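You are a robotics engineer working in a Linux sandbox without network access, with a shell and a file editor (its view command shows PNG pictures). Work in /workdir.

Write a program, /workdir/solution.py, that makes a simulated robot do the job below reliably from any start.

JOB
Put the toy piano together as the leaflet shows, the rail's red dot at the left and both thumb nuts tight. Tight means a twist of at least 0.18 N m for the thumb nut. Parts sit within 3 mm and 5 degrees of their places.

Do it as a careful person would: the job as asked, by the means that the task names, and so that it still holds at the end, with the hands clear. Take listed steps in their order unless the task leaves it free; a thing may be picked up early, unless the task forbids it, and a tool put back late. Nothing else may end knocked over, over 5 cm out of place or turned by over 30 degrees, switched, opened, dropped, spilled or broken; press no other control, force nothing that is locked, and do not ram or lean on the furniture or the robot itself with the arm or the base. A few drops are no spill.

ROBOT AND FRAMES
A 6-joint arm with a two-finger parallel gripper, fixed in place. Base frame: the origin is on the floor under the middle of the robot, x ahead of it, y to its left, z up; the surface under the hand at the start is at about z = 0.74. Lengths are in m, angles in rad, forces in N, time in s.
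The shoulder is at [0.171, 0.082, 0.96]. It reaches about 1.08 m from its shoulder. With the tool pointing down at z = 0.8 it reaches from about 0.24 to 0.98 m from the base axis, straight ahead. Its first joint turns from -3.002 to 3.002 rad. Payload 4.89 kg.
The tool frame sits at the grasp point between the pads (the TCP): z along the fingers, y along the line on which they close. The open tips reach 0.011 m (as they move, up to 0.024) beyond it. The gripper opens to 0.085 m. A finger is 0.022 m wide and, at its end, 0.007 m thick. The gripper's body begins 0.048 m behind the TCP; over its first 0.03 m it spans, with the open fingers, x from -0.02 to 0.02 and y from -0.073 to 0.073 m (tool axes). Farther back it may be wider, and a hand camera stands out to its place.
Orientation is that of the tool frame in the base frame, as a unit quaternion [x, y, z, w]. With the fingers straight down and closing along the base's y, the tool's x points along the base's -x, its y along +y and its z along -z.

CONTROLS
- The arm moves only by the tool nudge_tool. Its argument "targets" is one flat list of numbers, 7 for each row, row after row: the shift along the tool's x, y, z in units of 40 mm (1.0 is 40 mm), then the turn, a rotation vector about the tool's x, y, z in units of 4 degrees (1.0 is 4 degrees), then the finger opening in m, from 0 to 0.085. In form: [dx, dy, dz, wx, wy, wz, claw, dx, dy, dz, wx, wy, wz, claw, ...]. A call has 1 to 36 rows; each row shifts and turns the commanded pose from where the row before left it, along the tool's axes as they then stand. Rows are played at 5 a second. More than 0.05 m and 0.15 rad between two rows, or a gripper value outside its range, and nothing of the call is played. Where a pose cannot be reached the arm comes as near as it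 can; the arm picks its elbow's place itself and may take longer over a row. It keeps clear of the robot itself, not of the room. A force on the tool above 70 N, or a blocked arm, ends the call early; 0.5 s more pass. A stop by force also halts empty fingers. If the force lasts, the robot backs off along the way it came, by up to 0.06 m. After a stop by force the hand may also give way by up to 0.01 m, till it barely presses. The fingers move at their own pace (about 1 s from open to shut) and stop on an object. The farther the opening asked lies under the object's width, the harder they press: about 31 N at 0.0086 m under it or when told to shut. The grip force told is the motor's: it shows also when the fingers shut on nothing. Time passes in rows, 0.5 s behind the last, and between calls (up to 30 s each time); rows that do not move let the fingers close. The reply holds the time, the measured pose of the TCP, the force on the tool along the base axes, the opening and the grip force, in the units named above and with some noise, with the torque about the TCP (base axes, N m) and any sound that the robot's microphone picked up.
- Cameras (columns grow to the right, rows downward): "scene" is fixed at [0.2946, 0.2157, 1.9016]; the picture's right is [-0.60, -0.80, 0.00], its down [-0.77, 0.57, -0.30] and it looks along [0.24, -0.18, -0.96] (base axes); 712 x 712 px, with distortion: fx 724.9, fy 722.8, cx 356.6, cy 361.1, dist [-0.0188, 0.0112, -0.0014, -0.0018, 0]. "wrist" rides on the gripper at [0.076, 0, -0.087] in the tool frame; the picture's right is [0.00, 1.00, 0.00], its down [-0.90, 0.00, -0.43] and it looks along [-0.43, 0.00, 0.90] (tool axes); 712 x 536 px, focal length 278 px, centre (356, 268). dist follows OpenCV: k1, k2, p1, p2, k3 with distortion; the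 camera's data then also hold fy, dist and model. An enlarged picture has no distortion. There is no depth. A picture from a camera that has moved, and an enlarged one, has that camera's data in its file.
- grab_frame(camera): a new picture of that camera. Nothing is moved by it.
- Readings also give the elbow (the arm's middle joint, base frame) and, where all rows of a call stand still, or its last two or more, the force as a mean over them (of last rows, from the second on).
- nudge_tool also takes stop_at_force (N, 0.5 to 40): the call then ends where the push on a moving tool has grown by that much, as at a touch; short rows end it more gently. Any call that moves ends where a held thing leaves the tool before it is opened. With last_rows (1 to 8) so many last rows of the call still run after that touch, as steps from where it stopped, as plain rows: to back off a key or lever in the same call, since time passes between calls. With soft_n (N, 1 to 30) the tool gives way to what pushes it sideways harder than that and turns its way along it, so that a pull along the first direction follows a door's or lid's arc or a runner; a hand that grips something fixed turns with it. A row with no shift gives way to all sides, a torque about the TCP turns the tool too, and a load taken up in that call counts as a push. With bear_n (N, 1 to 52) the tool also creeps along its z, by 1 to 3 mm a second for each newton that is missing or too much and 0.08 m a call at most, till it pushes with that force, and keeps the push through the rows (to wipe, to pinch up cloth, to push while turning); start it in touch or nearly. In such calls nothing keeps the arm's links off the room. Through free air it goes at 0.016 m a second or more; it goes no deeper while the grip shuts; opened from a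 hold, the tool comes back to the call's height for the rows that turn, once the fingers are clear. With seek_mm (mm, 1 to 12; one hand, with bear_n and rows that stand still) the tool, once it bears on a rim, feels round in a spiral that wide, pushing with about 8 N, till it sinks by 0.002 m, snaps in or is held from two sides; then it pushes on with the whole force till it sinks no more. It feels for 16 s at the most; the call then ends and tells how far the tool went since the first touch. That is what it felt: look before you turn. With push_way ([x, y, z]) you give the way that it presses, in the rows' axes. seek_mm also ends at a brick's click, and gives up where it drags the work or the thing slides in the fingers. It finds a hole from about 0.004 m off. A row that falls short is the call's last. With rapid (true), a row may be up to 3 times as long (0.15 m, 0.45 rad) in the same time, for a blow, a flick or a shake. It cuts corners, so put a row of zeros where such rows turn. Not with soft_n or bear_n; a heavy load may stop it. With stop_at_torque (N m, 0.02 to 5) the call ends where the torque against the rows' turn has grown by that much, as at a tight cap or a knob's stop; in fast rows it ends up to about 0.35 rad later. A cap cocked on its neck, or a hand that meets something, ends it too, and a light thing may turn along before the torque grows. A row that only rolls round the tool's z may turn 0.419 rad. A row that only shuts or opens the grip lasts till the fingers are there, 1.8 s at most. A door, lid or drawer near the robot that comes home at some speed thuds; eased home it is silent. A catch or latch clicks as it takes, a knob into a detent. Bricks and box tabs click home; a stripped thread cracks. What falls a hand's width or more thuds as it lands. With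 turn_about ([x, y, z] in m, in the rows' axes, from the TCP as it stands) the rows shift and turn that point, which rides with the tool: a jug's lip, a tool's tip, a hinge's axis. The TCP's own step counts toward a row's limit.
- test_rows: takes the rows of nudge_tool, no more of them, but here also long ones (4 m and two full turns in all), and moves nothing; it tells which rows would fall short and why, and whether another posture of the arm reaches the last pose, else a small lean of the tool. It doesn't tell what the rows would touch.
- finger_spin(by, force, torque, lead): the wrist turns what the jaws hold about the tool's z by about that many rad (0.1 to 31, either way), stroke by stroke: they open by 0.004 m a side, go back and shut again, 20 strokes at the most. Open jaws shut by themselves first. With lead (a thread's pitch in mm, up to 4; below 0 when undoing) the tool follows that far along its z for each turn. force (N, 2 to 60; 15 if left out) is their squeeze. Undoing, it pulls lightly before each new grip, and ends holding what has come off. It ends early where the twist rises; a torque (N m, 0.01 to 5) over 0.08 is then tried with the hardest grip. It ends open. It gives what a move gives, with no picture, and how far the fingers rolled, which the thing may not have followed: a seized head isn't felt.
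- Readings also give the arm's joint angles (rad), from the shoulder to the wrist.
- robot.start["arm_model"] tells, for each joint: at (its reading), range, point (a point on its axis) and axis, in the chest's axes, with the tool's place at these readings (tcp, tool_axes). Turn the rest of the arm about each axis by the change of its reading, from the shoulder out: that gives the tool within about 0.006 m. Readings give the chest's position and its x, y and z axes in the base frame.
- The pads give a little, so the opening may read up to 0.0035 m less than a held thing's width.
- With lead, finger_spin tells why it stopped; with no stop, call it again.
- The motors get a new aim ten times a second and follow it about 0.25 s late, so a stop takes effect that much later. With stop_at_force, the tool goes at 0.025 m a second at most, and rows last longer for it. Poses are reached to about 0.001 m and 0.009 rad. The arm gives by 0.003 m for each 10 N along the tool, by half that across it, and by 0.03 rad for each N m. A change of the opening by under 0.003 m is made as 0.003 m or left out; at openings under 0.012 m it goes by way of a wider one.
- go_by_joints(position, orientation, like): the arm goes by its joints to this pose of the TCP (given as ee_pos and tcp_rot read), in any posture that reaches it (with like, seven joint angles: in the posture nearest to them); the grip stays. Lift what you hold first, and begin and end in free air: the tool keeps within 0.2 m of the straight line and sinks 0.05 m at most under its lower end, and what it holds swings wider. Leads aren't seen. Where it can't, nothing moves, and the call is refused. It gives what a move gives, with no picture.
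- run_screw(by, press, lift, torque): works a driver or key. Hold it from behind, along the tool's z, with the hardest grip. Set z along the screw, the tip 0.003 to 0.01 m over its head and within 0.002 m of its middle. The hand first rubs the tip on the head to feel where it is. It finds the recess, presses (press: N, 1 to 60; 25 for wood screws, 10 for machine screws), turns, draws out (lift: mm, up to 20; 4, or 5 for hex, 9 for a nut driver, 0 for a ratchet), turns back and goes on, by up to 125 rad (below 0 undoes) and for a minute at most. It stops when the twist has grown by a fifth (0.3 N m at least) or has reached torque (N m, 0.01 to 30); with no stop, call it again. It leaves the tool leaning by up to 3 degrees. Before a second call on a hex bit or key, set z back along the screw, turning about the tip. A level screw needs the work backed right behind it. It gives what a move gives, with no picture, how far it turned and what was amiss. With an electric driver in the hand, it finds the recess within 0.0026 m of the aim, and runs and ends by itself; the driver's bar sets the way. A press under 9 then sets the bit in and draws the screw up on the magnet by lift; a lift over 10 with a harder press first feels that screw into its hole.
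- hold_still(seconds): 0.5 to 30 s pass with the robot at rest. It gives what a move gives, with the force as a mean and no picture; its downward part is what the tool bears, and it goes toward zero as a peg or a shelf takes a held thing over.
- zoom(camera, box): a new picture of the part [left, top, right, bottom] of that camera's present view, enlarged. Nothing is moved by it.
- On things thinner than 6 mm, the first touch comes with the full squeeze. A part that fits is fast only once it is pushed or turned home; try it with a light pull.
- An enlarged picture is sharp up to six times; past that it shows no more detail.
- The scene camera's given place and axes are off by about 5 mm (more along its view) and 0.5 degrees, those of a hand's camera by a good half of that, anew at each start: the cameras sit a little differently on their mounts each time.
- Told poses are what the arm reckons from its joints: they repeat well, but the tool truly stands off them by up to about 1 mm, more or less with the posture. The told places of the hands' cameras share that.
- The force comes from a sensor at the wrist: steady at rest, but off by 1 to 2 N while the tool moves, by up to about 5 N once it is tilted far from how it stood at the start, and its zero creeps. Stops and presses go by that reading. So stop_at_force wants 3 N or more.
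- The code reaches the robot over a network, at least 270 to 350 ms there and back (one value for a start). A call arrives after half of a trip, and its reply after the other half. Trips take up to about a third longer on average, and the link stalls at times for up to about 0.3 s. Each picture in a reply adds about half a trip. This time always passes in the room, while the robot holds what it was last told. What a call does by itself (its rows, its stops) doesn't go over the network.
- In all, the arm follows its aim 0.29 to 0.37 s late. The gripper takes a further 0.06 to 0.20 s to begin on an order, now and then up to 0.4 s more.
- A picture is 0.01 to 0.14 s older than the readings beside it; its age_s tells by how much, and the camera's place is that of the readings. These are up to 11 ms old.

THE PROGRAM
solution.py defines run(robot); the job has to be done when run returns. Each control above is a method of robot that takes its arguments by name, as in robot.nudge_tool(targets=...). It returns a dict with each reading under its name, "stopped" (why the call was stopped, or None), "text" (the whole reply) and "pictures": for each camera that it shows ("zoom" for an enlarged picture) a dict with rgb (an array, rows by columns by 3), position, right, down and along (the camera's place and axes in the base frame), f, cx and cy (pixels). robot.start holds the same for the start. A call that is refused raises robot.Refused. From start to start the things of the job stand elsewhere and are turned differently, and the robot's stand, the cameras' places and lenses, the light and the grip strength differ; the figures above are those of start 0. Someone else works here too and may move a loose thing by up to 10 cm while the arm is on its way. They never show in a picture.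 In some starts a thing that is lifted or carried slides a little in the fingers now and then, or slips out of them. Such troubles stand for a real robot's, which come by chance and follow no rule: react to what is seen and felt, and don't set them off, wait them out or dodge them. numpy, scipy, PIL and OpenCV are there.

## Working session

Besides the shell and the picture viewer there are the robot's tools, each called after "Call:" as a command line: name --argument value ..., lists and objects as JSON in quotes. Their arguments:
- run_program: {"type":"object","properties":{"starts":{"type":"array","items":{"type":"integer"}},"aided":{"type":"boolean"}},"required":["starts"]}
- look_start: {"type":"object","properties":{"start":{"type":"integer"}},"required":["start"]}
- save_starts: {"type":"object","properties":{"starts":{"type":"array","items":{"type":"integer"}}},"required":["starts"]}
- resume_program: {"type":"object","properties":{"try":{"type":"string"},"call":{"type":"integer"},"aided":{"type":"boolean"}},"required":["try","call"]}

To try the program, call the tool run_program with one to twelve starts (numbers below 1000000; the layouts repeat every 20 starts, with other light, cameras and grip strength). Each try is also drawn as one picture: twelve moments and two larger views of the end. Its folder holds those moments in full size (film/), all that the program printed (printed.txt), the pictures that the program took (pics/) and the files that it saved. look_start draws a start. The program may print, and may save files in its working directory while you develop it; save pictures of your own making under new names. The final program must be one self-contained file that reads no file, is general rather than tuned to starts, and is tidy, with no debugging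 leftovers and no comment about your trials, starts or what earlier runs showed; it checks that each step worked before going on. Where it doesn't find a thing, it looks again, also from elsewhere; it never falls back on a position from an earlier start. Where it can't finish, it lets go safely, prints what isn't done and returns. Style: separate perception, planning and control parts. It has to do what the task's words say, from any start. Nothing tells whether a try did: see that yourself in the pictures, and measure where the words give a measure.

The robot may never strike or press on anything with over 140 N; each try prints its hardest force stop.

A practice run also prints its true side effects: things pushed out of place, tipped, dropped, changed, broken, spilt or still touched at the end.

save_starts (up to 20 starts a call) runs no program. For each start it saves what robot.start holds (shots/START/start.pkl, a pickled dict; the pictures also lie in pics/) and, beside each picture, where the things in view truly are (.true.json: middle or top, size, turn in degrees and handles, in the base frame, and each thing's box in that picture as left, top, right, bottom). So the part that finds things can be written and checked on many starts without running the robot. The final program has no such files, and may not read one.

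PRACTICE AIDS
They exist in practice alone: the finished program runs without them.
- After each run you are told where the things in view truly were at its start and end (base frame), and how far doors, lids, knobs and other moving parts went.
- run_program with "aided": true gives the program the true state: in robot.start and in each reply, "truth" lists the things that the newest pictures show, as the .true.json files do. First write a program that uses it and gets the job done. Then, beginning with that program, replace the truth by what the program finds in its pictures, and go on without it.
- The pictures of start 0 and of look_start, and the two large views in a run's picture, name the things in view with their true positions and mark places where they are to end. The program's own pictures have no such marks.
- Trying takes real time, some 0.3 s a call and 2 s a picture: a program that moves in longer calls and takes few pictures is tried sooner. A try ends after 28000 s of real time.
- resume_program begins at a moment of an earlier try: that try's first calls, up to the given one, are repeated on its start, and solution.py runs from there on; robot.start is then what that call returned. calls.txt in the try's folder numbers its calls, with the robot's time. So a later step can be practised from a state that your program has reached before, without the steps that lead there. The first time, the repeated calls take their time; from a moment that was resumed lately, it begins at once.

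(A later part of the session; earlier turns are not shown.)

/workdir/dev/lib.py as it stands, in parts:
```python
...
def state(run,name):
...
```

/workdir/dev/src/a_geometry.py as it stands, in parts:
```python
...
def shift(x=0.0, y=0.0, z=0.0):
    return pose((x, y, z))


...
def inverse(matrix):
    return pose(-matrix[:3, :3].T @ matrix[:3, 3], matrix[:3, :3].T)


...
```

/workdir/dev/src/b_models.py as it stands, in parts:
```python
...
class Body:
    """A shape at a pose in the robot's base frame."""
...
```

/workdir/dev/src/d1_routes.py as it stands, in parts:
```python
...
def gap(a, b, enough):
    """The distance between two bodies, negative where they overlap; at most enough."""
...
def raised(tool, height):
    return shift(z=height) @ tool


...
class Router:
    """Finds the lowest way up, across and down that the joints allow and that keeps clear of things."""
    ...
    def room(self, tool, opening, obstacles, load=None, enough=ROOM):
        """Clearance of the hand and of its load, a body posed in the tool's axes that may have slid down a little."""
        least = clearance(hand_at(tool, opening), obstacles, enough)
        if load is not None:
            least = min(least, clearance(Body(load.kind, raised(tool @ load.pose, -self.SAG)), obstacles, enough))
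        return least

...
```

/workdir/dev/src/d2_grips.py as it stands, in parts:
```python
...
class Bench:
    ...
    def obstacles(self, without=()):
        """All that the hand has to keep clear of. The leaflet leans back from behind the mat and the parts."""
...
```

```bash
cd /workdir && cat dev/src/d1_routes.py; grep -h twist runs/039_*/notes.txt | cut -c1-200
```

```text
# =============================================================================
# Planning: reach, clearance, routes and grips.
# =============================================================================

class Kinematics:
    """The arm's joint model, as the robot tells it."""

    MARGIN = np.array([0.1, 0.1, -0.01, 0.25, 0.1, 0.1, 0.05])
    # For readings of the second joint, the reading of the first at which the elbow meets the robot's body.
    BODY = ((0.1, 0.25, 0.32, 0.47, 0.6, 0.73, 1.2), (-2.05, -1.93, -1.89, -1.89, -1.97, -2.05, -2.4))

    def __init__(self, start):
        model, chest = start["arm_model"], np.array(start["chest position"])
        self.rest = np.array(model["at"])
        self.points = 1000 * (np.array(model["point"]) + chest)
        self.axes = np.array(model["axis"], float)
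        self.tool = pose(1000 * (model["tcp"] + chest), nearest_rotation(np.array(model["tool_axes"]).T))
        self.lowest, self.highest = np.array(model["range"]).T

    def forward(self, joints):
        """The tool's pose and every joint's point and axis."""
        turns = Rotation.from_rotvec(self.axes * (joints - self.rest)[:, None]).as_matrix()
        chain, points, axes = np.eye(4), [], []
        for point, axis, rotation in zip(self.points, self.axes, turns):
            points.append(carry(chain, point))
            axes.append(chain[:3, :3] @ axis)
            chain = chain @ pose(point - rotation @ point, rotation)
        return chain @ self.tool, np.array(points), np.array(axes)

    def bearing(self, position):
        return heading(position - self.points[0])

    def solve(self, tool, near=None):
        """Joint angles for a tool pose, or None. On the way from near, the joints may come closer to their stops."""
        joints, margin = (self.rest.copy(), self.MARGIN) if near is None else (near.copy(), 0.3 * self.MARGIN - 0.02)
        if near is None:
            swing = wrapped(self.bearing(tool[:3, 3]) - self.bearing(self.tool[:3, 3]))
            roll = heading(tool[:3, 1]) - heading(self.tool[:3, 1])
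            joints[[0, 6]] += np.radians([swing, wrapped(swing - roll)])
        for _ in range(25):
            reached, points, axes = self.forward(joints)
            twist = Rotation.from_matrix(tool[:3, :3] @ reached[:3, :3].T).as_rotvec()
            error = np.r_[(tool[:3, 3] - reached[:3, 3]) / 400, twist]
            if np.abs(error).max() < 1e-3:
                if near is None:
                    joints[6] = np.radians(wrapped(np.degrees(joints[6])))
                play = np.minimum(joints - self.lowest, self.highest - joints)
                play[0] = min(play[0], joints[0] - np.interp(joints[1], *self.BODY) + 0.4 * margin[0])
                return joints if (play >= margin).all() else None
            jacobian = np.hstack([np.cross(axes, reached[:3, 3] - points) / 400, axes]).T
            change = jacobian.T @ np.linalg.solve(jacobian @ jacobian.T + 1e-3 * np.eye(6), error)
            joints += change / max(1, np.abs(change).max() / 0.5)
        return None

    def wrist(self, joints):
        """Points along the wrist's links."""
        points = self.forward(joints)[1]
        over_tool = points[6] + 100 * unit(points[6] - self.forward(joints)[0][:3, 3])
        chain = [points[4] + 150 * unit(points[3] - points[4]), points[4], points[5], over_tool]
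        return np.vstack([np.linspace(a, b, 4) for a, b in zip(chain, chain[1:])])


def gap(a, b, enough):
    """The distance between two bodies, negative where they overlap; at most enough."""
    least = enough
    for one, other in ((a, b), (b, a)):
        points = carry(inverse(other.pose) @ one.pose, one.shape.points)
        points = points[((points > other.shape.low - least) & (points < other.shape.high + least)).all(axis=1)]
        if len(points):
            least = min(least, other.shape.distance(points).min())
    return least


def clearance(body, obstacles, enough):
    least = enough
    for obstacle in obstacles:
        if np.linalg.norm(body.middle - obstacle.middle) < body.shape.radius + obstacle.shape.radius + enough:
            least = min(least, gap(body, obstacle, enough))
    return least


def between(start, end, count):
    """Poses on the straight way from start, which is left out, to end."""
    twist = difference(start, end)[3:]
    return [pose(start[:3, 3] + t * (end[:3, 3] - start[:3, 3]), (start @ step(np.r_[0, 0, 0, t * twist]))[:3, :3])
            for t in np.arange(1, count + 1) / count]


def raised(tool, height):
    return shift(z=height) @ tool


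def hanging(position, facing, lean=0.0):
    """The tool pointing down, its camera looking toward the heading facing; lean swings the fingers that way."""
    return pose(position) @ turn(Z, facing) @ turn(Y, 180 - lean)


class Router:
    """Finds the lowest way up, across and down that the joints allow and that keeps clear of things."""

    ROOM, SAG = 10.0, 8.0
    WRIST_RADIUS = 62.0
    WAYS = sorted(itertools.product((0, 15, 30, 45, 65, 90, 120, 160, 210, 270), (0, 60, -60, 130, -130)),
                  key=lambda way: way[0] + 0.8 * abs(way[1]))

    def __init__(self, kinematics):
        self.kinematics = kinematics

    def room(self, tool, opening, obstacles, load=None, enough=ROOM):
        """Clearance of the hand and of its load, a body posed in the tool's axes that may have slid down a little."""
        least = clearance(hand_at(tool, opening), obstacles, enough)
        if load is not None:
            least = min(least, clearance(Body(load.kind, raised(tool @ load.pose, -self.SAG)), obstacles, enough))
        return least

    def wrist_clear(self, joints, obstacles):
        points = self.kinematics.wrist(joints)
        return all(obstacle.distance(points).min() > self.WRIST_RADIUS for obstacle in obstacles)

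    def reaches(self, tool, obstacles):
        joints = self.kinematics.solve(tool)
        return joints is not None and self.wrist_clear(joints, obstacles)

    def across(self, start, end, roll, bulge):
        """Poses from start to end in an arc that bulges to one side, the wrist rolling evenly by about roll."""
        bearing = self.kinematics.bearing
        swing = wrapped(bearing(end[:3, 3]) - bearing(start[:3, 3]))
        unturned = pose(end[:3, 3], (turn(Z, roll - swing) @ end)[:3, :3])
        size, aside = difference(start, unturned), turn(Z, heading(end[:3, 3] - start[:3, 3]))[:3, 1]
        length = np.hypot(np.linalg.norm(size[:3]), np.pi * bulge)
        count = int(max(length / 15, np.linalg.norm(size[3:]) / 5, abs(swing - roll) / 5)) + 1
        poses = []
        for k, tool in enumerate(between(start, unturned, count), 1):
            position = tool[:3, 3] + bulge * np.sin(np.pi * k / count) * aside
            yaw = wrapped(bearing(position) - bearing(start[:3, 3])) - roll * k / count
            poses.append(pose(position, (turn(Z, yaw) @ tool)[:3, :3]))
        return poses

    def route(self, start, joints, end, rooms, obstacles):
        """Legs (lists of poses) from start to end, or None. rooms tell the clearance as the hand sets out and arrives."""
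        goal = self.kinematics.solve(end)
        if goal is None:
            return None
        roll = np.degrees(goal[6] - joints[6])

        @functools.cache
        def lifts(rise):
            level = min(start[2, 3], end[2, 3]) + rise
            return self.lift(start, joints, level, rooms[0]), self.lift(end, goal, level, rooms[-1])

        for rise, bulge in self.WAYS:
            up, down = lifts(rise)
            if up and down:
                legs = [up, self.across(up[-1], down[-1], roll, bulge), between(down[-1], end, 8)]
                if (all(room(tool) >= self.ROOM for tool in legs[1][:-1] for room in rooms)
                        and self.followable(legs, joints, obstacles)):
                    return legs
        return None

    def lift(self, tool, joints, level, room):
        """A leg up to the level, or None. At the edge of the reach or under an overhang it slants to the shoulder."""
        inward = unit((self.kinematics.points[0] - tool[:3, 3]) * (1, 1, 0))
        least = min(4, room(tool)) - 0.5
        for slope in (0, 0.25, 0.5, 0.9):
            height = max(0, level - tool[2, 3])
            leg = between(tool, pose(height * (Z + slope * inward)) @ tool, int(height / 12) + 1)
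            if self.kinematics.solve(leg[-1], joints) is not None and all(room(place) >= least for place in leg):
                return leg
        return None

    def followable(self, legs, joints, obstacles):
        for tool in itertools.chain(legs[0][-1:], legs[1][1::2], legs[2][-1:]):
            joints = self.kinematics.solve(tool, joints)
            if joints is None or not self.wrist_clear(joints, obstacles):
                return False
        return True


AIM_ROW = 165
CLEAR_VIEW = (136, 0, 576, 331)


def aimed(point, distance, facing, lean):
    """The tool pose from which the point shows in the middle of the picture's part that the fingers leave clear."""
    tool = hanging((0, 0, 0), facing, lean)
    sight = (tool @ CAMERA_MOUNT)[:3, :3] @ unit(np.array([0, AIM_ROW - CAMERA_CENTRE[1], CAMERA_FOCAL]))
    return pose(point - distance * sight - carry(tool, CAMERA_MOUNT[:3, 3])) @ tool


def framing(tool, points):
    """The region to enlarge so that the points fill the picture."""
    local = carry(inverse(tool @ CAMERA_MOUNT), points)
    pixels = local[:, :2] / np.maximum(local[:, 2:], 1) * CAMERA_FOCAL + CAMERA_CENTRE
    whole = 2 * CAMERA_CENTRE
    low, high = np.clip([pixels.min(axis=0) - 18, pixels.max(axis=0) + 18], 0, whole)
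    size = whole * max(*((high - low) / whole), 1 / 6)
    corner = np.clip((low + high - size) / 2, 0, whole - size)
    return np.r_[corner, corner + size]
423   twist -2.04 [0.0 0.0 9.0 8.0 6.0 6.0 1.0 5.0 4.0 13.0 17.0 20.0 22.0 14.1 26.0 23.0]
483   twist -1.78 [0.0 0.0 11.8 13.8 18.8 20.8 23.8]
383   twist 0.45 [0.0 0.0 12.5 11.5 10.5 7.5 4.5 0.5 3.5 11.5 14.5 19.4 21.4 24.6]
443   twist 0.24 [0.0 0.0 -0.2 -1.3 4.7 13.8 16.8 23.7]
377   twist 2.98 [0.0 0.0 4.0 3.0 3.1 0.1 -0.0 4.0 8.1 -0.1 -1.0 4.1 14.0 1.2 16.0 16.0 8.0 16.0 17.0 20.0 25.0]
471   twist 3.48 [0.0 0.0 24.5 15.5 18.5 24.7]
365   twist 0.01 [0.0 0.0 5.0 6.1 6.0 4.0 3.9 10.0 4.0 5.0 6.1 15.0 19.9 22.9 21.0]
434   twist 2.00 [0.0 0.0 3.0 2.0 -1.0 5.0 7.9 8.9 9.1 12.0 16.0 19.9 15.9 12.1 22.9 32.0]
470   twist 0.02 [0.0 0.0 7.0 10.0 17.0 21.0 20.0 19.0 19.0 16.0 18.1 13.1 14.9 13.1 7.0 10.0 7.1 5.9 7.0 0.1 -1.0 -1.0 -1.0 6.1 10.1 16.1 19.8 24.1]
552   twist -0.83 [0.0 0.0 3.8 3.8 3.8 7.8 4.8 9.8 12.8 12.8 9.8 9.8 8.8 6.8 4.8 5.7 1.8 1.8 7.8 12.7 13.8 17.7 20.8 20.8 21.8 23.8]
382   twist 1.46 [0.0 0.0 15.6 15.6 15.5 11.5 11.5 5.5 12.5 16.5 22.5 24.5]
441   twist 0.76 [0.0 0.0 24.2 26.2]
451   twist 1.55 [0.0 0.0 16.5 14.5 10.5 2.5 10.4 10.5 25.5 29.5]
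582   twist 0.77 [0.0 0.0 12.2 16.2 22.2 31.3]
418   twist 0.01 [0.0 0.0 20.0 28.0]
542   twist -0.48 [0.0 0.0 7.5 13.5 22.5 26.5]
470   twist 2.24 [0.0 0.0 17.7 22.7 15.8 18.8 11.7 12.7 9.7 7.7 16.8 16.8 26.8]
541   twist 3.52 [0.0 0.0 1.5 2.5 3.5 4.5 4.5 5.5 4.5 12.5 13.5 18.5 14.5 3.6 25.5 28.4]
361   twist -0.99 [0.0 0.0 30.0 33.0]
421   twist -0.24 [0.0 0.0 10.2 16.2 23.2]
543   twist 0.25 [0.0 0.0 7.8 6.7 5.7 -0.2 5.7 12.8 17.8 21.8 17.8 26.8]
626   twist 1.54 [0.0 0.0 1.5 10.5 12.4 14.5 22.5 28.5]
635   twist -2.24 [0.0 0.0 26.2 23.2]
695   twist -0.00 [0.0 0.0 14.0 18.0 27.0]
```

```bash
cd /workdir && ls runs | tail -14; sed -n '/== music rest/,$p' runs/039_start446/notes.txt | cut -c1-220; echo ------; sed -n '/== music rest/,$p' runs/039_start455/notes.txt | cut -c1-220
```

```text
037_start428
038_start428
039_start440
039_start441
039_start442
039_start443
039_start444
039_start445
039_start446
039_start447
039_start448
039_start449
039_start455
039_start456
585 == music rest
587 seen music rest 0.87 [0.2 0.6 0.1 0.1 -0.0 0.1] None 18.00
589   still 0.77 0.30 [-0.10 0.26 0.07 0.10 0.05 -0.12]
591 take False [-0.45 0.00 -0.20 -0.00 0.19 -0.00] 0.00 [0.6 -0.8 -0.9]
591 SETBACK the part can't be lifted
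596    STOP stopped in row 12: the force on the tool changed by as much as was asked; the commanded pose now lies on the row's line, as far along as the tool got
596   down True [0.2 0.2 -0.6 0.0 -0.1 -0.1] [1.1 -1.1 -0.3]
599   lies music rest 0.92 [1.0 -0.0 0.1 0.0 -0.0 -0.1]
615 piano 0.72 [-0.20 -0.23 -0.11 -0.00 0.00 -0.15]
627 seen music rest 0.95 [0.01 0.14 0.06 0.06 -0.01 0.07] None 18.00
629   still 0.76 0.30 [-0.35 0.26 0.06 0.10 -0.00 0.02]
631 take False [-0.19 0.00 -0.39 0.00 0.03 -0.00] 0.00 [0.9 -1.5 0.0]
631 SETBACK the part can't be lifted
636    STOP stopped in row 11: the force on the tool changed by as much as was asked; the commanded pose now lies on the row's line, as far along as the tool got
636   down True [-0.5 -0.0 -0.9 0.0 -0.0 -0.2] [2.0 -1.4 -0.4]
639   lies music rest 0.93 [-0.8 -0.3 0.0 0.0 0.0 -0.2]
655 piano 0.72 [0.04 -0.03 -0.07 -0.00 0.00 -0.00]
667 seen music rest 0.94 [0.5 0.4 0.1 0.1 -0.1 0.0] None 18.00
669   still 0.78 0.30 [-0.31 0.15 0.06 0.09 0.02 -0.00]
671 take False [0.7 0.0 0.2 -0.0 -0.1 -0.0] 0.00 [1.4 -1.0 0.4]
674   held 0.78 [0.12 0.01 0.01 -0.01 0.04 0.01] [1.6 -1.0 0.3]
674   case 0.68 0.26 [0.21 -0.18 0.02 -0.00 -0.00 -0.02]
676    STOP stopped in row 6: the force on the tool changed by as much as was asked; the commanded pose now lies on the row's line, as far along as the tool got
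676   low [0.6 0.2 9.0 0.6 0.4 8.6] [1.0 -1.1 0.8] [0.16 0.15 0.02]
677    STOP stopped in row 4: the force on the tool changed by as much as was asked; the commanded pose now lies on the row's line, as far along as the tool got
677   push [9.0 8.4] [0.9 -1.8 0.9]
679   held 0.82 [0.7 0.0 -0.3 -0.1 2.7 -0.1] [1.2 -0.9 -1.2]
679   case 0.68 0.26 [0.19 -0.08 0.02 -0.00 -0.00 -0.01]
683   low [-0.3 0.2 2.8 -0.3 0.3 3.5] [2.8 -0.6 2.3] [0.07 0.39 0.01]
684   held 0.76 [0.4 0.1 -0.0 -0.0 1.2 0.2] [2.8 -0.6 2.3]
684   verify [2.9 1.2]
687   check 0.85 [0.11 0.00 0.16 -0.01 -0.18 0.00]
------
629 == music rest
631 seen music rest 0.83 [-0.19 0.21 0.05 -0.15 -0.01 -0.16] None 18.00
633   still 0.81 0.30 [-0.1 -0.5 0.2 -0.0 -0.3 -0.1]
635 take False [0.30 -0.00 0.24 -0.00 0.47 0.00] 0.00 [0.4 0.9 0.8]
638   held 0.79 [2.3 -0.2 -0.6 -0.2 3.2 0.1] [1.2 1.1 0.4]
638   case 0.65 0.25 [-0.03 -0.35 0.00 -0.00 -0.00 -0.07]
640    STOP stopped in row 7: the force on the tool changed by as much as was asked; the commanded pose now lies on the row's line, as far along as the tool got
640   low [-0.1 0.6 4.2 -0.1 0.4 4.5] [0.8 1.0 0.1] [-0.16 0.08 0.01]
641   held 0.76 [0.03 0.00 -0.00 -0.01 -0.02 0.01] [0.8 1.0 0.1]
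641   verify [4.7 4.9]
644   check 0.78 [-1.4 0.1 10.7 -0.3 2.2 -0.5]
650 piano 0.62 [0.45 0.30 -0.25 -0.00 -0.00 -0.19]
656   check again 0.65 [4.6 -0.4 4.6 -0.3 -5.0 -0.1]
656 SETBACK the music rest isn't home
663 piano 0.64 [0.08 0.07 -0.20 -0.00 -0.00 -0.01]
673 found 1 of 1 music 0.64 [2.0 74.0 171.0] [0.1 -0.0 1.0]
675 seen music rest 0.82 [-0.17 -0.07 0.16 -0.08 -0.08 -0.29] None 18.00
677   still 0.65 0.32 [0.44 0.03 0.07 0.03 -0.09 0.07]
679 take False [0.2 -0.0 0.7 -0.0 0.1 -0.0] 0.00 [1.4 0.6 0.8]
680   ease [-0.9 0.6 -0.1]
683   held 0.76 [0.24 -0.20 -0.39 -0.19 -0.36 0.09] [1.0 1.2 0.2]
683   case 0.64 0.26 [-0.1 -0.8 0.0 -0.0 0.0 -0.0]
690   low [0.2 0.3 2.7 0.2 -0.1 2.6] [2.8 0.4 0.7] [-0.24 0.03 0.07]
691   held 0.79 [0.5 -0.0 -0.4 -0.2 0.5 -0.1] [2.8 0.4 0.7]
691   verify [3.1 1.7]
694   check 0.80 [-0.1 0.3 1.1 -0.4 -0.2 -0.0]
```

```bash
cd /workdir && awk '$1>=583 && $1<=596' runs/039_start446/trace.txt | cut -c1-250; echo; awk '$1>=624 && $1<=636' runs/039_start446/trace.txt | cut -c1-250; cat dev/lib.py | head -70
```

```text
583 nudge_tool 1 [0.00 0.00 0.00] [0.00 0.00 0.00] 32.20 -> [360.6 -610.3 827.3] 32.40 [1.2 -1.4 -0.5] [0.21 0.15 0.00] None{}
584 nudge_tool 5 [-0.0 -0.0 -45.0] [-0.00 0.00 0.06] 32.20 -> [360.3 -610.5 872.7] 32.40 [0.9 -1.0 -1.1] [0.15 0.11 -0.01] None{}
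586 nudge_tool 23 [126.9 286.7 -12.9] [0.5 0.1 113.6] 24.00 -> [648.3 -377.6 884.6] 24.40 [1.3 -0.9 -0.2] [0.13 0.17 0.02] None{}
588 nudge_tool 3 [0.4 -0.3 33.6] [-0.19 -0.05 -0.29] 24.00 -> [648.0 -377.6 850.7] 24.40 [0.8 -0.7 -0.2] [0.12 0.11 0.02] None{}
590 nudge_tool 5 [0.1 -0.9 21.9] [0.15 -0.10 0.01] 24.00 -> [647.1 -376.9 829.1] 24.40 [0.9 -1.2 -0.2] [0.19 0.11 0.02] None{'stop_at_force': 8}
591 nudge_tool 1 [0.00 0.00 0.00] [0.00 0.00 0.00] 0.00 -> [647.8 -376.3 829.0] 6.00 [0.6 -0.8 -0.9] [0.14 0.08 0.01] None{}
592 nudge_tool 5 [0.3 -0.3 -40.0] [0.19 0.03 -0.00] 0.00 -> [647.9 -376.0 869.0] 6.00 [1.0 -1.4 -1.2] [0.21 0.14 -0.02] None{}
593 nudge_tool 2 [-1.0 -0.2 14.2] [-0.44 0.07 -0.06] 0.00 -> [647.2 -377.2 854.5] 6.00 [1.5 -0.2 -0.5] [0.06 0.19 0.02] None{}
594 nudge_tool 1 [0.09 -0.30 -0.14] [0.03 0.01 -0.03] 0.00 -> [646.5 -376.4 854.4] 6.00 [1.3 -0.8 -0.4] [0.13 0.16 0.02] None{}
595 nudge_tool 5 [0.0 0.2 18.8] [0.03 0.01 -0.03] 0.00 -> [646.7 -376.5 836.0] 6.00 [1.3 -0.9 -0.6] [0.13 0.17 0.02] None{'stop_at_force': 4}
596 nudge_tool 15 [0.0 0.1 14.1] [0.03 0.01 -0.03] 0.00 -> [647.0 -376.8 829.1] 6.00 [1.1 -1.1 -0.3] [0.17 0.14 0.00] stopped in row 12: the force on the tool changed by as much as was asked; the commanded pose now lies on the row's line, as far alon

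624 nudge_tool 10 [-16.9 -24.7 5.5] [-25.3 5.9 -54.4] 85.00 -> [622.6 -406.2 972.4] 85.20 [0.0 -1.1 -1.2] [0.25 -0.03 0.04] None{}
626 nudge_tool 26 [15.7 22.9 89.3] [36.0 23.4 185.3] 24.00 -> [647.9 -377.0 884.9] 24.00 [1.2 -1.8 -0.2] [0.27 0.16 0.01] None{}
628 nudge_tool 3 [-0.7 -0.2 33.3] [-0.05 -0.01 -0.25] 24.00 -> [646.3 -377.7 851.7] 24.00 [0.8 -0.5 0.0] [0.07 0.11 0.00] None{}
630 nudge_tool 5 [0.2 -0.1 21.3] [0.05 -0.00 0.14] 24.00 -> [646.5 -377.5 830.7] 24.00 [1.1 -1.3 0.0] [0.19 0.16 0.01] None{'stop_at_force': 8}
631 nudge_tool 1 [0.00 0.00 0.00] [0.00 0.00 0.00] 0.00 -> [646.5 -377.4 829.6] 6.00 [0.9 -1.5 0.0] [0.21 0.11 0.01] None{}
632 nudge_tool 5 [-0.2 -0.1 -39.5] [-0.05 -0.01 -0.07] 0.00 -> [646.2 -377.4 869.7] 6.00 [1.0 -1.4 -1.0] [0.22 0.13 -0.01] None{}
633 nudge_tool 2 [1.2 0.3 13.9] [0.02 0.06 0.16] 0.00 -> [647.8 -376.9 855.3] 6.00 [0.7 -1.2 -1.1] [0.19 0.10 0.00] None{}
634 nudge_tool 1 [-0.09 -0.20 -0.20] [-0.03 -0.02 0.08] 0.00 -> [647.8 -376.9 855.5] 6.00 [0.9 -1.3 -1.2] [0.20 0.14 0.00] None{}
635 nudge_tool 5 [-0.0 -0.2 18.9] [0.02 0.00 -0.10] 0.00 -> [647.3 -376.7 836.6] 6.00 [1.4 -1.3 -1.0] [0.20 0.20 0.01] None{'stop_at_force': 4}
636 nudge_tool 14 [0.0 0.1 14.0] [-0.03 -0.02 -0.10] 0.00 -> [647.7 -376.4 829.8] 6.00 [2.0 -1.4 -0.4] [0.15 0.25 0.02] stopped in row 11: the force on the tool changed by as much as was asked; the commanded pose now lies on the row's line, as far al
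import glob,json,sys,time,pickle,os
from PIL import Image
exec(compile(''.join(open(f).read() for f in sorted(glob.glob('/workdir/dev/src/[a-f]*.py'))),'lib','exec'))
np.set_printoptions(suppress=True,precision=2,linewidth=170)
def loadpic(path):
    d=json.load(open(path[:-4]+'.json')); d['rgb']=np.array(Image.open(path).convert('RGB')); return d
def truth(k):
    out={}
    for f in glob.glob(f'/workdir/shots/{k%20}/pics/*.true.json'):
        for t in json.load(open(f))['things']: out[tuple(t['centre'])]=t
    return list(out.values())
def true_case(k):
    t=[t for t in truth(k) if 'case' in t['name']][0]
    return Body('case',shift(t['centre'][0]*1000,t['centre'][1]*1000,t['foot_top_z'][0]*1000)@turn(Z,t['yaw']))
def overlay(view,bodies,others=(),scale=1,crop=None):
    im=cv2.resize(view.rgb,None,fx=scale,fy=scale,interpolation=cv2.INTER_CUBIC)
    for b in bodies:
        t=Trace(b,view,[o for o in others if o is not b],3.0)
        s=t.strength[:,15:18].max(1) if len(t.points) else []
        for u,q in zip(view.project(t.points),s):
            cv2.circle(im,tuple((((u+.5)*scale-.5)*16).astype(int)),14,(0,255,255) if q>.3 else (255,0,255),-1,cv2.LINE_AA,4)
    return im
def sheet(ims,cols,path):
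    h=max(i.shape[0] for i in ims);w=max(i.shape[1] for i in ims)
    m=np.zeros((h*((len(ims)+cols-1)//cols),w*cols,3),np.uint8)
    for k,i in enumerate(ims):
        if i.ndim==2: i=np.dstack([i]*3)
        m[k//cols*h:k//cols*h+i.shape[0],k%cols*w:k%cols*w+i.shape[1]]=i
    Image.fromarray(m).save(path)
def survey_data(k):
    d=[d for d in sorted(glob.glob(f'/workdir/runs/*_start{k}')) if os.path.exists(d+'/cal.pkl') or os.path.exists(d+'/state_survey.pkl')][-1]; lens=Lens()
    if os.path.exists(d+'/cal.pkl'): C,lens.offset,_=pickle.load(open(d+'/cal.pkl','rb'))
    else: s=pickle.load(open(d+'/state_survey.pkl','rb')); C,lens.offset=s['case'][1],s['lens']
    return Body('case',C),[View(loadpic(f),85.1,lens) for f in sorted(glob.glob(d+'/pics/*zoom.png'))[:17]]
def picpath(run,call):
    d=glob.glob(f'/workdir/runs/{run}*')[0] if not run.startswith('/') else run
    calls=sorted(int(os.path.basename(f)[5:-4]) for f in glob.glob(d+'/shot_*.pkl'))
    fs=sorted(glob.glob(d+'/pics/*.png'),key=lambda f:int(os.path.basename(f).split('_')[0])); fs=[f for f in fs if not os.path.basename(f).startswith('000')]
    return fs[len(fs)-len(calls)+calls.index(call)]
def state(run,name):
    d=glob.glob(f'/workdir/runs/{run}*')[0]
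    s=pickle.load(open(f'{d}/state_{name}.pkl','rb')) if isinstance(name,str) else pickle.load(open(f'{d}/shot_{name}.pkl','rb'))
    def B(t):
        if t is None: return None
        b=Body(t[0],t[1]); b.worth=t[2]; return b
    b=Bench(); b.case=B(s['case']); b.mat=B(s['mat']); b.stand=B(s['stand']); b.loose=[B(x) for x in s['loose']]; [b.add_seated(*t) for t in s['seated']]
    b.lens=Lens(); b.lens.offset=s['lens']; b.load=B(s['load']); b.width=s['width']; b.opening=s['width'] or s['arm']['opening']
    b.kin=Kinematics.__new__(Kinematics); b.kin.__dict__.update(s['kin']); b.arm=s['arm']; return b
def shot(run,call):
    b=state(run,call); return b,View(loadpic(picpath(run,call)),b.opening,b.lens)
```

```bash
cd /workdir/dev && cat > /tmp/t446.py <<'E'
import sys; sys.path.insert(0,'/workdir/dev')
from lib import *
b=state('039_start446',589)
rest=[x for x in b.loose if x.kind=='music rest']
b0=state('039_start446',587); rest=[x for x in b0.loose if x.kind=='music rest'][0]
r=Router(b.kin)
tool=b.arm['tool']@shift(z=22)
load=Body('music rest',inverse(tool)@rest.pose)
obs=b.obstacles()
for h in (0,2,4,6,8.3,10,12,16.6,20,25):
    t=raised(tool,h)
    L=Body(load.kind,raised(t@load.pose,-8))
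    print(h, round(r.room(t,6,obs,load),2), [(o.kind,round(gap(L,o,10),1)) for o in obs if gap(L,o,10)<10])
E
python3 /tmp/t446.py
```

```text
0 -4.96 [('stand', np.float64(-5.0)), ('table', np.float64(1.3)), ('mat', np.float64(-4.0))]
2 -4.61 [('stand', np.float64(-4.6)), ('table', np.float64(3.3)), ('mat', np.float64(-4.5))]
4 -5.09 [('stand', np.float64(-5.1)), ('table', np.float64(5.3)), ('mat', np.float64(-3.7))]
6 -5.58 [('stand', np.float64(-5.6)), ('table', np.float64(7.3)), ('mat', np.float64(-1.7))]
8.3 -5.74 [('stand', np.float64(-5.7)), ('table', np.float64(9.6)), ('mat', np.float64(0.6))]
10 -5.0 [('stand', np.float64(-5.0)), ('mat', np.float64(2.3))]
12 -4.56 [('stand', np.float64(-4.6)), ('mat', np.float64(4.3))]
16.6 -3.69 [('stand', np.float64(-3.7)), ('mat', np.float64(8.9))]
20 -0.29 [('stand', np.float64(-0.3))]
25 4.71 [('stand', np.float64(4.7))]
```

```bash
cd /workdir/dev && cat src/c1_fitting.py src/c3_strays.py
```

```text
# =============================================================================
# Perception: fitting the models' edges to pictures from the hand's camera.
# =============================================================================

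class Lens:
    """How the true camera stands off the told one."""

    def __init__(self):
        self.offset = np.eye(4)


class View:
    """One picture, with the camera's pose and the hand that took it."""

    def __init__(self, picture, opening, lens):
        self.rgb, self.lens = picture["rgb"], lens
        axes = nearest_rotation(np.c_[picture["right"], picture["down"], picture["along"]])
        self.told = pose(1000 * np.array(picture["position"]), axes)
        self.focal, self.centre = picture["f"], np.array([picture["cx"], picture["cy"]]) - 0.5
        self.tool = self.told @ inverse(CAMERA_MOUNT)
        self.hand = hand_at(self.tool, opening, with_camera=False)

    @property
    def pose(self):
        return self.told @ self.lens.offset

    @property
    def eye(self):
        return self.pose[:3, 3]

    def project(self, points):
        local = carry(inverse(self.pose), points)
        return local[..., :2] / np.maximum(local[..., 2:], 1) * self.focal + self.centre

    def pixel_size(self, point):
        return max(10, (point - self.eye) @ self.pose[:3, 2]) / self.focal

    def frames(self, points):
        """Whether the points lie inside the picture."""
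        pixels = self.project(points)
        return ((pixels > 3) & (pixels < np.array(self.rgb.shape[1::-1]) - 4)).all(axis=-1)

    def shows(self, points, obstacles=()):
        """Whether the points lie inside the picture and behind neither the hand nor an obstacle."""
        shown = self.frames(points)
        for body, margin in [(self.hand, 0.4)] + [(body, 0.3) for body in obstacles]:
            if shown.any():
                shown[shown] = ~body.hides(self.eye, points[shown], margin)
        return shown

    def colours(self, points, blur=0.6):
        """RGB at a 2-d array of points, smoothed over blur pixels."""
        pixels = np.clip(self.project(points), 0, np.array(self.rgb.shape[1::-1]) - 1).astype(np.float32)
        margin = int(3 * blur) + 2
        low = np.maximum(pixels.min(axis=(0, 1)).astype(int) - margin, 0)
        high = pixels.max(axis=(0, 1)).astype(int) + margin
        patch = cv2.GaussianBlur(self.rgb[low[1]:high[1], low[0]:high[0]].astype(np.float32), (0, 0), blur)
        return cv2.remap(patch, pixels - low.astype(np.float32), None, cv2.INTER_LINEAR)


class Trace:
    """How sharply a picture changes across each visible edge point of a body, within reach on either side."""

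    STEPS = 16

    def __init__(self, body, view, others, reach):
        shape, axes = body.shape, body.pose[:3, :3]
        points, along = carry(body.pose, shape.points), shape.along @ axes.T
        normals, sight = shape.normals @ axes.T, unit(points - view.eye)
        across = np.cross(sight, along)
        facing, crease = np.einsum("nij,nj->ni", normals, -sight), (normals[:, 0] * normals[:, 1]).sum(axis=1)
        blunt = (crease > 0.8) & (crease < 0.999) & (facing.min(axis=1) > 0)
        seen = (facing.max(axis=1) > 0.15) & ~blunt & (np.linalg.norm(across, axis=1) > 0.2)
        if seen.any():
            seen[seen] = view.shows(points[seen], others)
        if seen.any():
            seen[seen] = ~body.hides(view.eye, points[seen] + 0.2 * normals[seen].sum(axis=1), 0.05)
        self.view, self.seen = view, seen
        self.points, self.across = points[seen], unit(across[seen])
        self.pixel = view.pixel_size(np.mean(self.points, axis=0) if seen.any() else body.middle)
        self.stride = max(reach / self.STEPS, self.pixel / 2)
        self.offsets = self.stride * np.arange(-self.STEPS, self.STEPS + 1)
        self.strength, self.weights = np.zeros((seen.sum(), len(self.offsets))), np.ones(seen.sum())
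        if seen.any():
            self.measure(along[seen])
            self.weigh()

    def weigh(self):
        """Points on edges that run in a rare direction count for more."""
        flat = unit(self.across @ self.view.pose[:3, :2])
        samples = unit(ring(0, 0, 1, 36)[:18])
        likeness = (flat @ samples.T) ** 16
        crowd = (likeness @ likeness.sum(axis=0)) / likeness.sum(axis=1)
        self.weights = 1 / (crowd + 8)
        self.weights /= self.weights.mean()

    def measure(self, along):
        width = max(self.stride, self.pixel)
        half = round(width / self.stride)
        offsets = self.stride * np.arange(-self.STEPS - 4 * half, self.STEPS + 4 * half + 1)
        line = self.points[:, None] + offsets[:, None] * self.across[:, None]
        lines = np.vstack([line + k * max(0.6, width) * along[:, None] for k in (-1, 0, 1)])
        colours = self.view.colours(lines, 0.6 * width / self.pixel).reshape(3, *line.shape).mean(axis=0)
        change = np.linalg.norm(colours[:, 2 * half:] - colours[:, :-2 * half], axis=2)
        beside = np.minimum(change[:, 6 * half:], change[:, :-6 * half])
        ridge = np.maximum(0, change[:, 3 * half:-3 * half] - beside)
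        contrast = ridge / (colours[:, 4 * half:-4 * half].mean(axis=2) + 60)
        tallest = cv2.dilate(contrast, np.ones((1, 6 * half + 1)))
        self.strength = (contrast / (tallest + 1e-6)) ** 2 * tallest / (tallest + 0.06)

    def leverage(self, frame):
        """How far each point moves across its edge for a step, in the frame's axes."""
        arms = np.radians(np.cross(self.points - frame[:3, 3], self.across))
        return np.hstack([self.across @ frame[:3, :3], arms @ frame[:3, :3]])

    def at(self, moves):
        """The strength that each point (last axis) meets when it is moved."""
        column = np.rint(moves / self.stride).astype(int) + self.STEPS
        inside = (column >= 0) & (column <= 2 * self.STEPS)
        return self.strength[np.arange(len(self.points)), np.clip(column, 0, 2 * self.STEPS)] * inside * self.weights

    def pull(self, moves, width):
        """Where the edges within about width (in strides) draw the moved points, and how firmly."""
        weights = self.strength * np.exp(-0.5 * ((self.offsets - moves[:, None]) / (width * self.stride)) ** 2)
        total = weights.sum(axis=1)
        firmness = self.weights * weights.max(axis=1, initial=0) ** 2 / (2 * self.stride + 0.3) ** 2
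        return weights @ self.offsets / (total + 1e-9), firmness


def best_step(traces, levers, spread, reach):
    """The step that lays the most points on edges, by a random search that closes in."""
    random = np.random.default_rng(0)
    count = max(1, sum(len(lever) for lever in levers))
    information = sum(lever.T @ lever for lever in levers) / count / (reach / 2.5) ** 2 + np.diag(spread ** -2.0)
    mean, covariance = np.zeros(len(spread)), np.linalg.inv(information)
    for size in (1500, 500, 300, 200):
        steps = np.vstack([mean, random.multivariate_normal(mean, covariance, size)])
        score = sum(trace.at(steps @ lever.T).sum(axis=1) for trace, lever in zip(traces, levers)) / count
        best = steps[np.argsort(0.004 * ((steps / spread) ** 2).sum(axis=1) - score)[:12]]
        mean, covariance = best[0], 0.6 * np.cov(best.T) + 0.1 * covariance
    return mean


def settled_step(traces, levers, spread, start, wanted):
    """The least-squares step near start; what the pictures leave open stays near the step wanted."""
    for width in (3, 2.5, 2, 2, 1.5, 1.5, 1.5):
        matrix, vector = np.diag(spread ** -2.0), wanted / spread ** 2
        for trace, lever in zip(traces, levers):
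            goal, firmness = trace.pull(lever @ start, width)
            matrix, vector = matrix + lever.T * firmness @ lever, vector + lever.T * firmness @ goal
        start = np.linalg.solve(matrix, vector)
    return start


def fit(body, views, others, spread, reach, frame=None):
    """The body, moved to where its edges lie in the views.

    spread is how far it may be off along and about the axes of frame; reach is how far to look for edges.
    """
    frame = pose(body.middle) if frame is None else frame
    spread, moved, searching = np.array(spread, float), np.eye(4), True
    while True:
        guess = Body(body.kind, frame @ moved @ inverse(frame) @ body.pose, body.shape)
        traces = [Trace(guess, view, others, reach) for view in views]
        levers = [trace.leverage(frame @ moved) for trace in traces]
        start = best_step(traces, levers, spread, reach) if searching else np.zeros(6)
        moved = moved @ step(settled_step(traces, levers, spread, start, difference(moved, np.eye(4))))
        if not searching and reach < max(2.0, 8 * min(trace.pixel for trace in traces)):
            return Body(body.kind, frame @ moved @ inverse(frame) @ body.pose, body.shape)
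        reach, searching = reach / 2.5, reach > 12 and searching


def support(body, views, others):
    """The mean edge strength along the body's visible edges, and the share of its edge points that were seen."""
    traces = [Trace(body, view, others, 3.0) for view in views]
    middle = Trace.STEPS
    strengths = np.concatenate([trace.weights * trace.strength[:, middle - 1:middle + 2].max(axis=1) for trace in traces])
    return strengths.sum() / (len(strengths) + 5), np.any([trace.seen for trace in traces], axis=0).mean()


def spots_agree(body, views, others):
    """From -1 to 1: how well the body's visible spots show in the views."""
    votes = []
    for view, (poor, rich, normal, sign) in itertools.product(views, body.shape.spots):
        points = carry(body.pose, [poor, rich])
        if body.pose[:3, :3] @ normal @ unit(view.eye - points[0]) > 0.25 and view.shows(points, others).all():
            blue = view.colours(points[None], max(0.4, 0.6 / view.pixel_size(points[0])))[0, :, 2]
            votes.append(sign * np.clip(6 * (blue[1] - blue[0]) / (blue[1] + 20) - 1, -1, 1))
    return np.mean(votes) if votes else 0.0


def merit(body, views, others):
    """How well the views bear out that the body lies just there: about 0.7 if so, under 0.4 if not."""
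    strength, share = support(body, views, others)
    return strength * min(1, share / 0.15) + 0.08 * spots_agree(body, views, others)


def search(body, views, others, spread, frame, tries=10):
    """The best of several fits from scattered guesses. The nearer of two like fits wins."""
    random, spread = np.random.default_rng(0), np.array(spread, float)

    def attempt(start, scale, reach):
        guess = Body(body.kind, frame @ step(start) @ inverse(frame) @ body.pose, body.shape)
        found = fit(guess, views, others, scale * spread, reach, frame @ step(start))
        moved = difference(frame, found.pose @ inverse(body.pose) @ frame)
        found.worth = merit(found, views, others)
        return found.worth - 0.006 * ((moved / spread) ** 2).sum() - 0.03 * (scale > 0.2), moved, found

    score = operator.itemgetter(0)
    best = max([attempt(np.zeros(6), 0.2, 3)]
               + [attempt(k / tries * spread * random.normal(size=6), 1, 8) for k in range(tries)], key=score)
    best = max([best] + [attempt(best[1] + 0.3 * spread * random.normal(size=6), 0.5, 5) for _ in range(tries // 2)],
               key=score)
    return best[2]


def calibrate(case, views, lens):
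    """Fits the case's pose and the lens together, from views with the camera turned different ways."""
    case = fit(case, views, (), (12, 12, 6, 0.1, 0.1, 4), 30)
    spread = np.array([10, 10, 10, 0.05, 0.05, 3, 4, 4, 6, 0.6, 0.6, 0.6])
    for reach in (24, 18, 14, 10, 7, 5, 3, 3):
        frame = pose(case.middle)
        traces = [Trace(case, view, (), reach) for view in views]
        levers = [np.hstack([trace.leverage(frame), -trace.leverage(trace.view.pose)]) for trace in traces]
        upright = np.r_[0, 0, 0, np.degrees(np.cross(case.pose[:3, 2], Z))]
        change = settled_step(traces, levers, spread, np.zeros(12), np.r_[upright, difference(lens.offset, np.eye(4))])
        case = Body("case", frame @ step(change[:6]) @ inverse(frame) @ case.pose)
        lens.offset = lens.offset @ step(change[6:])
    return case


# =============================================================================
# Perception: finding a part that has fallen and lies anyhow, on or against other things.
# =============================================================================

class EdgeCloud:
    """The points over a chart at which several views show the same edge, and which no known thing explains."""

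    def __init__(self, chart, top, views, known, hue):
        self.corner = chart.frame @ shift(*chart.grid[0, 0, :2], -MAT_THICKNESS)
        self.cell = chart.cell
        layers = [self.layer(chart.points + height * Z, views, known, hue)
                  for height in np.arange(-MAT_THICKNESS, top, self.cell)]
        votes, depths = (np.array(layer).transpose(2, 1, 0) for layer in zip(*layers))
        cells = np.argwhere(np.abs(votes) > 0.52 * len(views))
        cells = cells[self.unrivalled(carry(self.corner, self.cell * cells), np.abs(votes[tuple(cells.T)]), views)]
        self.cells = cells[depths[tuple(cells.T)] > 2.5]
        edges = np.zeros(votes.shape, np.complex64)
        edges[tuple(self.cells.T)] = -votes[tuple(self.cells.T)] / len(views)
        self.headings = np.degrees(np.angle(edges[tuple(self.cells.T)])) / 2
        edges = ndimage.gaussian_filter(edges, 1.1)
        self.edges, self.depths = np.pad(edges / (np.abs(edges) + 0.06), 1), np.pad(depths, 1, mode="edge")

    @staticmethod
    def unrivalled(points, votes, views):
        """Whether each point has the most votes on its sight lines, in most views."""
        wins = np.zeros(len(points))
        for view in views:
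            pixels = tuple(np.clip(view.project(points).astype(int), 0, np.array(view.rgb.shape[1::-1]) - 1).T)
            most = np.zeros(view.rgb.shape[1::-1])
            np.maximum.at(most, pixels, votes)
            wins += votes > ndimage.maximum_filter(most, 5)[pixels] - 0.3
        return wins > len(views) / 2

    @staticmethod
    def layer(points, views, known, hue):
        """At each point, the sum of the views' edges as double-angle vectors, and the distance to known things."""
        votes, objections = np.zeros(points.shape[:2], complex), np.zeros(points.shape[:2])
        for view in views:
            colours, framed = view.colours(points, 0.8), view.frames(points)
            objections += framed & ~ndimage.maximum_filter(hue(*tones(colours)), 5)
            votes += edge_field(colours) * framed
        depths = np.full(points.shape[:2], 5.0)
        for body in known:
            local = carry(inverse(body.pose), points)
            near = ((local > body.shape.low - 5) & (local < body.shape.high + 5)).all(axis=2)
            if near.any():
                depths[near] = np.minimum(depths[near], body.shape.distance(local[near]))
        return votes * (objections <= len(views) // 4), depths

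    def score(self, poses, points, along):
        """How well edge points, moved by each pose, lie along the cloud's edges and just touch the known things."""
        turns = poses[:, :3, :3].transpose(0, 2, 1).astype(np.float32)
        cells = np.rint((points @ turns + poses[:, None, :3, 3]) / self.cell).astype(int) + 1
        cells = np.ravel_multi_index(tuple(np.moveaxis(cells, -1, 0)), self.edges.shape, mode="clip")
        ways = along @ turns
        match = np.maximum(0, (self.edges.flat[cells] * (ways[..., 0] - 1j * ways[..., 1]) ** 2).real) ** 2
        depths = self.depths.flat[cells]
        return (match - 0.3 * np.clip(-1 - depths, 0, 3)).mean(axis=1) - 0.02 * np.maximum(0, depths.min(axis=1) - 2)

    def guesses(self, kind, count):
        """The count best poses of a part: an edge of it is laid along one of the cloud at random, then improved."""
        if not len(self.cells):
            return []
        random, shape, size = np.random.default_rng(0), SHAPES[kind], 60000
        chosen = random.permutation(len(shape.points))[:160]
        points = shape.points[chosen] - shape.middle
        score = functools.partial(self.score, points=points, along=shape.along[chosen])
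        mine, theirs = random.integers(len(shape.points), size=size), random.integers(len(self.cells), size=size)
        along = shape.along[mine]
        aside = unit(np.cross(along, random.normal(size=(size, 3))))
        angles = np.c_[self.headings[theirs] + random.choice([0, 180], size), random.normal(0, 10, size)]
        poses = np.tile(np.eye(4), (size, 1, 1))
        poses[:, :3, :3] = (Rotation.from_euler("ZY", angles, degrees=True).as_matrix()
                            @ np.stack([along, aside, np.cross(along, aside)], axis=1))
        arms = np.einsum("nij,nj->ni", poses[:, :3, :3], shape.points[mine] - shape.middle)
        poses[:, :3, 3] = self.cell * self.cells[theirs] - arms
        poses = poses[np.argsort(-score(poses))[:300]]
        radii = np.linalg.norm(np.cross(points[:, None], np.eye(3)), axis=2).max(axis=0)
        for reach in (4, 3, 3, 2, 2, 1.5, 1, 1):
            steps = np.tile(np.eye(4), (40, 1, 1))
            steps[1:, :3, 3] = random.normal(0, reach / 2, (39, 3)) * np.sqrt(radii.max() / radii)
            steps[1:, :3, :3] = Rotation.from_rotvec(random.normal(0, reach / 2, (39, 3)) / radii).as_matrix()
            rivals = poses[:, None] @ steps
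            best = score(rivals.reshape(-1, 4, 4)).reshape(len(poses), -1).argmax(axis=1)
            poses = rivals[np.arange(len(poses)), best]
        bodies = []
        for where in poses[np.argsort(-score(poses))]:
            body = Body(kind, self.corner @ where @ pose(-shape.middle))
            if len(bodies) < count and not any(agree(body, other, 6) for other in bodies):
                bodies.append(body)
        return bodies


def find_stray(family, kinds, cloud, witness):
    """As a list, the part of one of these kinds that explains the cloud best, if any does so well."""
    def fitted(guess):
        body = fit(guess, witness.views, witness.others, (2, 2, 2, 5, 3, 3), 5, lying_frame(guess))
        body.worth = witness.worth(body)
        return body

    worth = operator.attrgetter("worth")
    best = max((fitted(guess) for kind in kinds for guess in cloud.guesses(kind, 12)), key=worth, default=None)
    if best is None:
        return []
    if best.worth < family.sure:
        lengthwise = np.eye(3)[(best.shape.high - best.shape.low).argmax()] * best.shape.radius
        best = max([best] + [fitted(Body(rival.kind, rival.pose @ pose(share * lengthwise)))
                             for rival in variants(best) if rival.kind == best.kind
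                             for share in (-0.65, -0.3, 0.3, 0.65)], key=worth)
    best = witness.best_guess([best], (1.5, 1.5, 1.5, 3, 2, 2), 4)
    return [best] * int(best.worth > 0.58)
```

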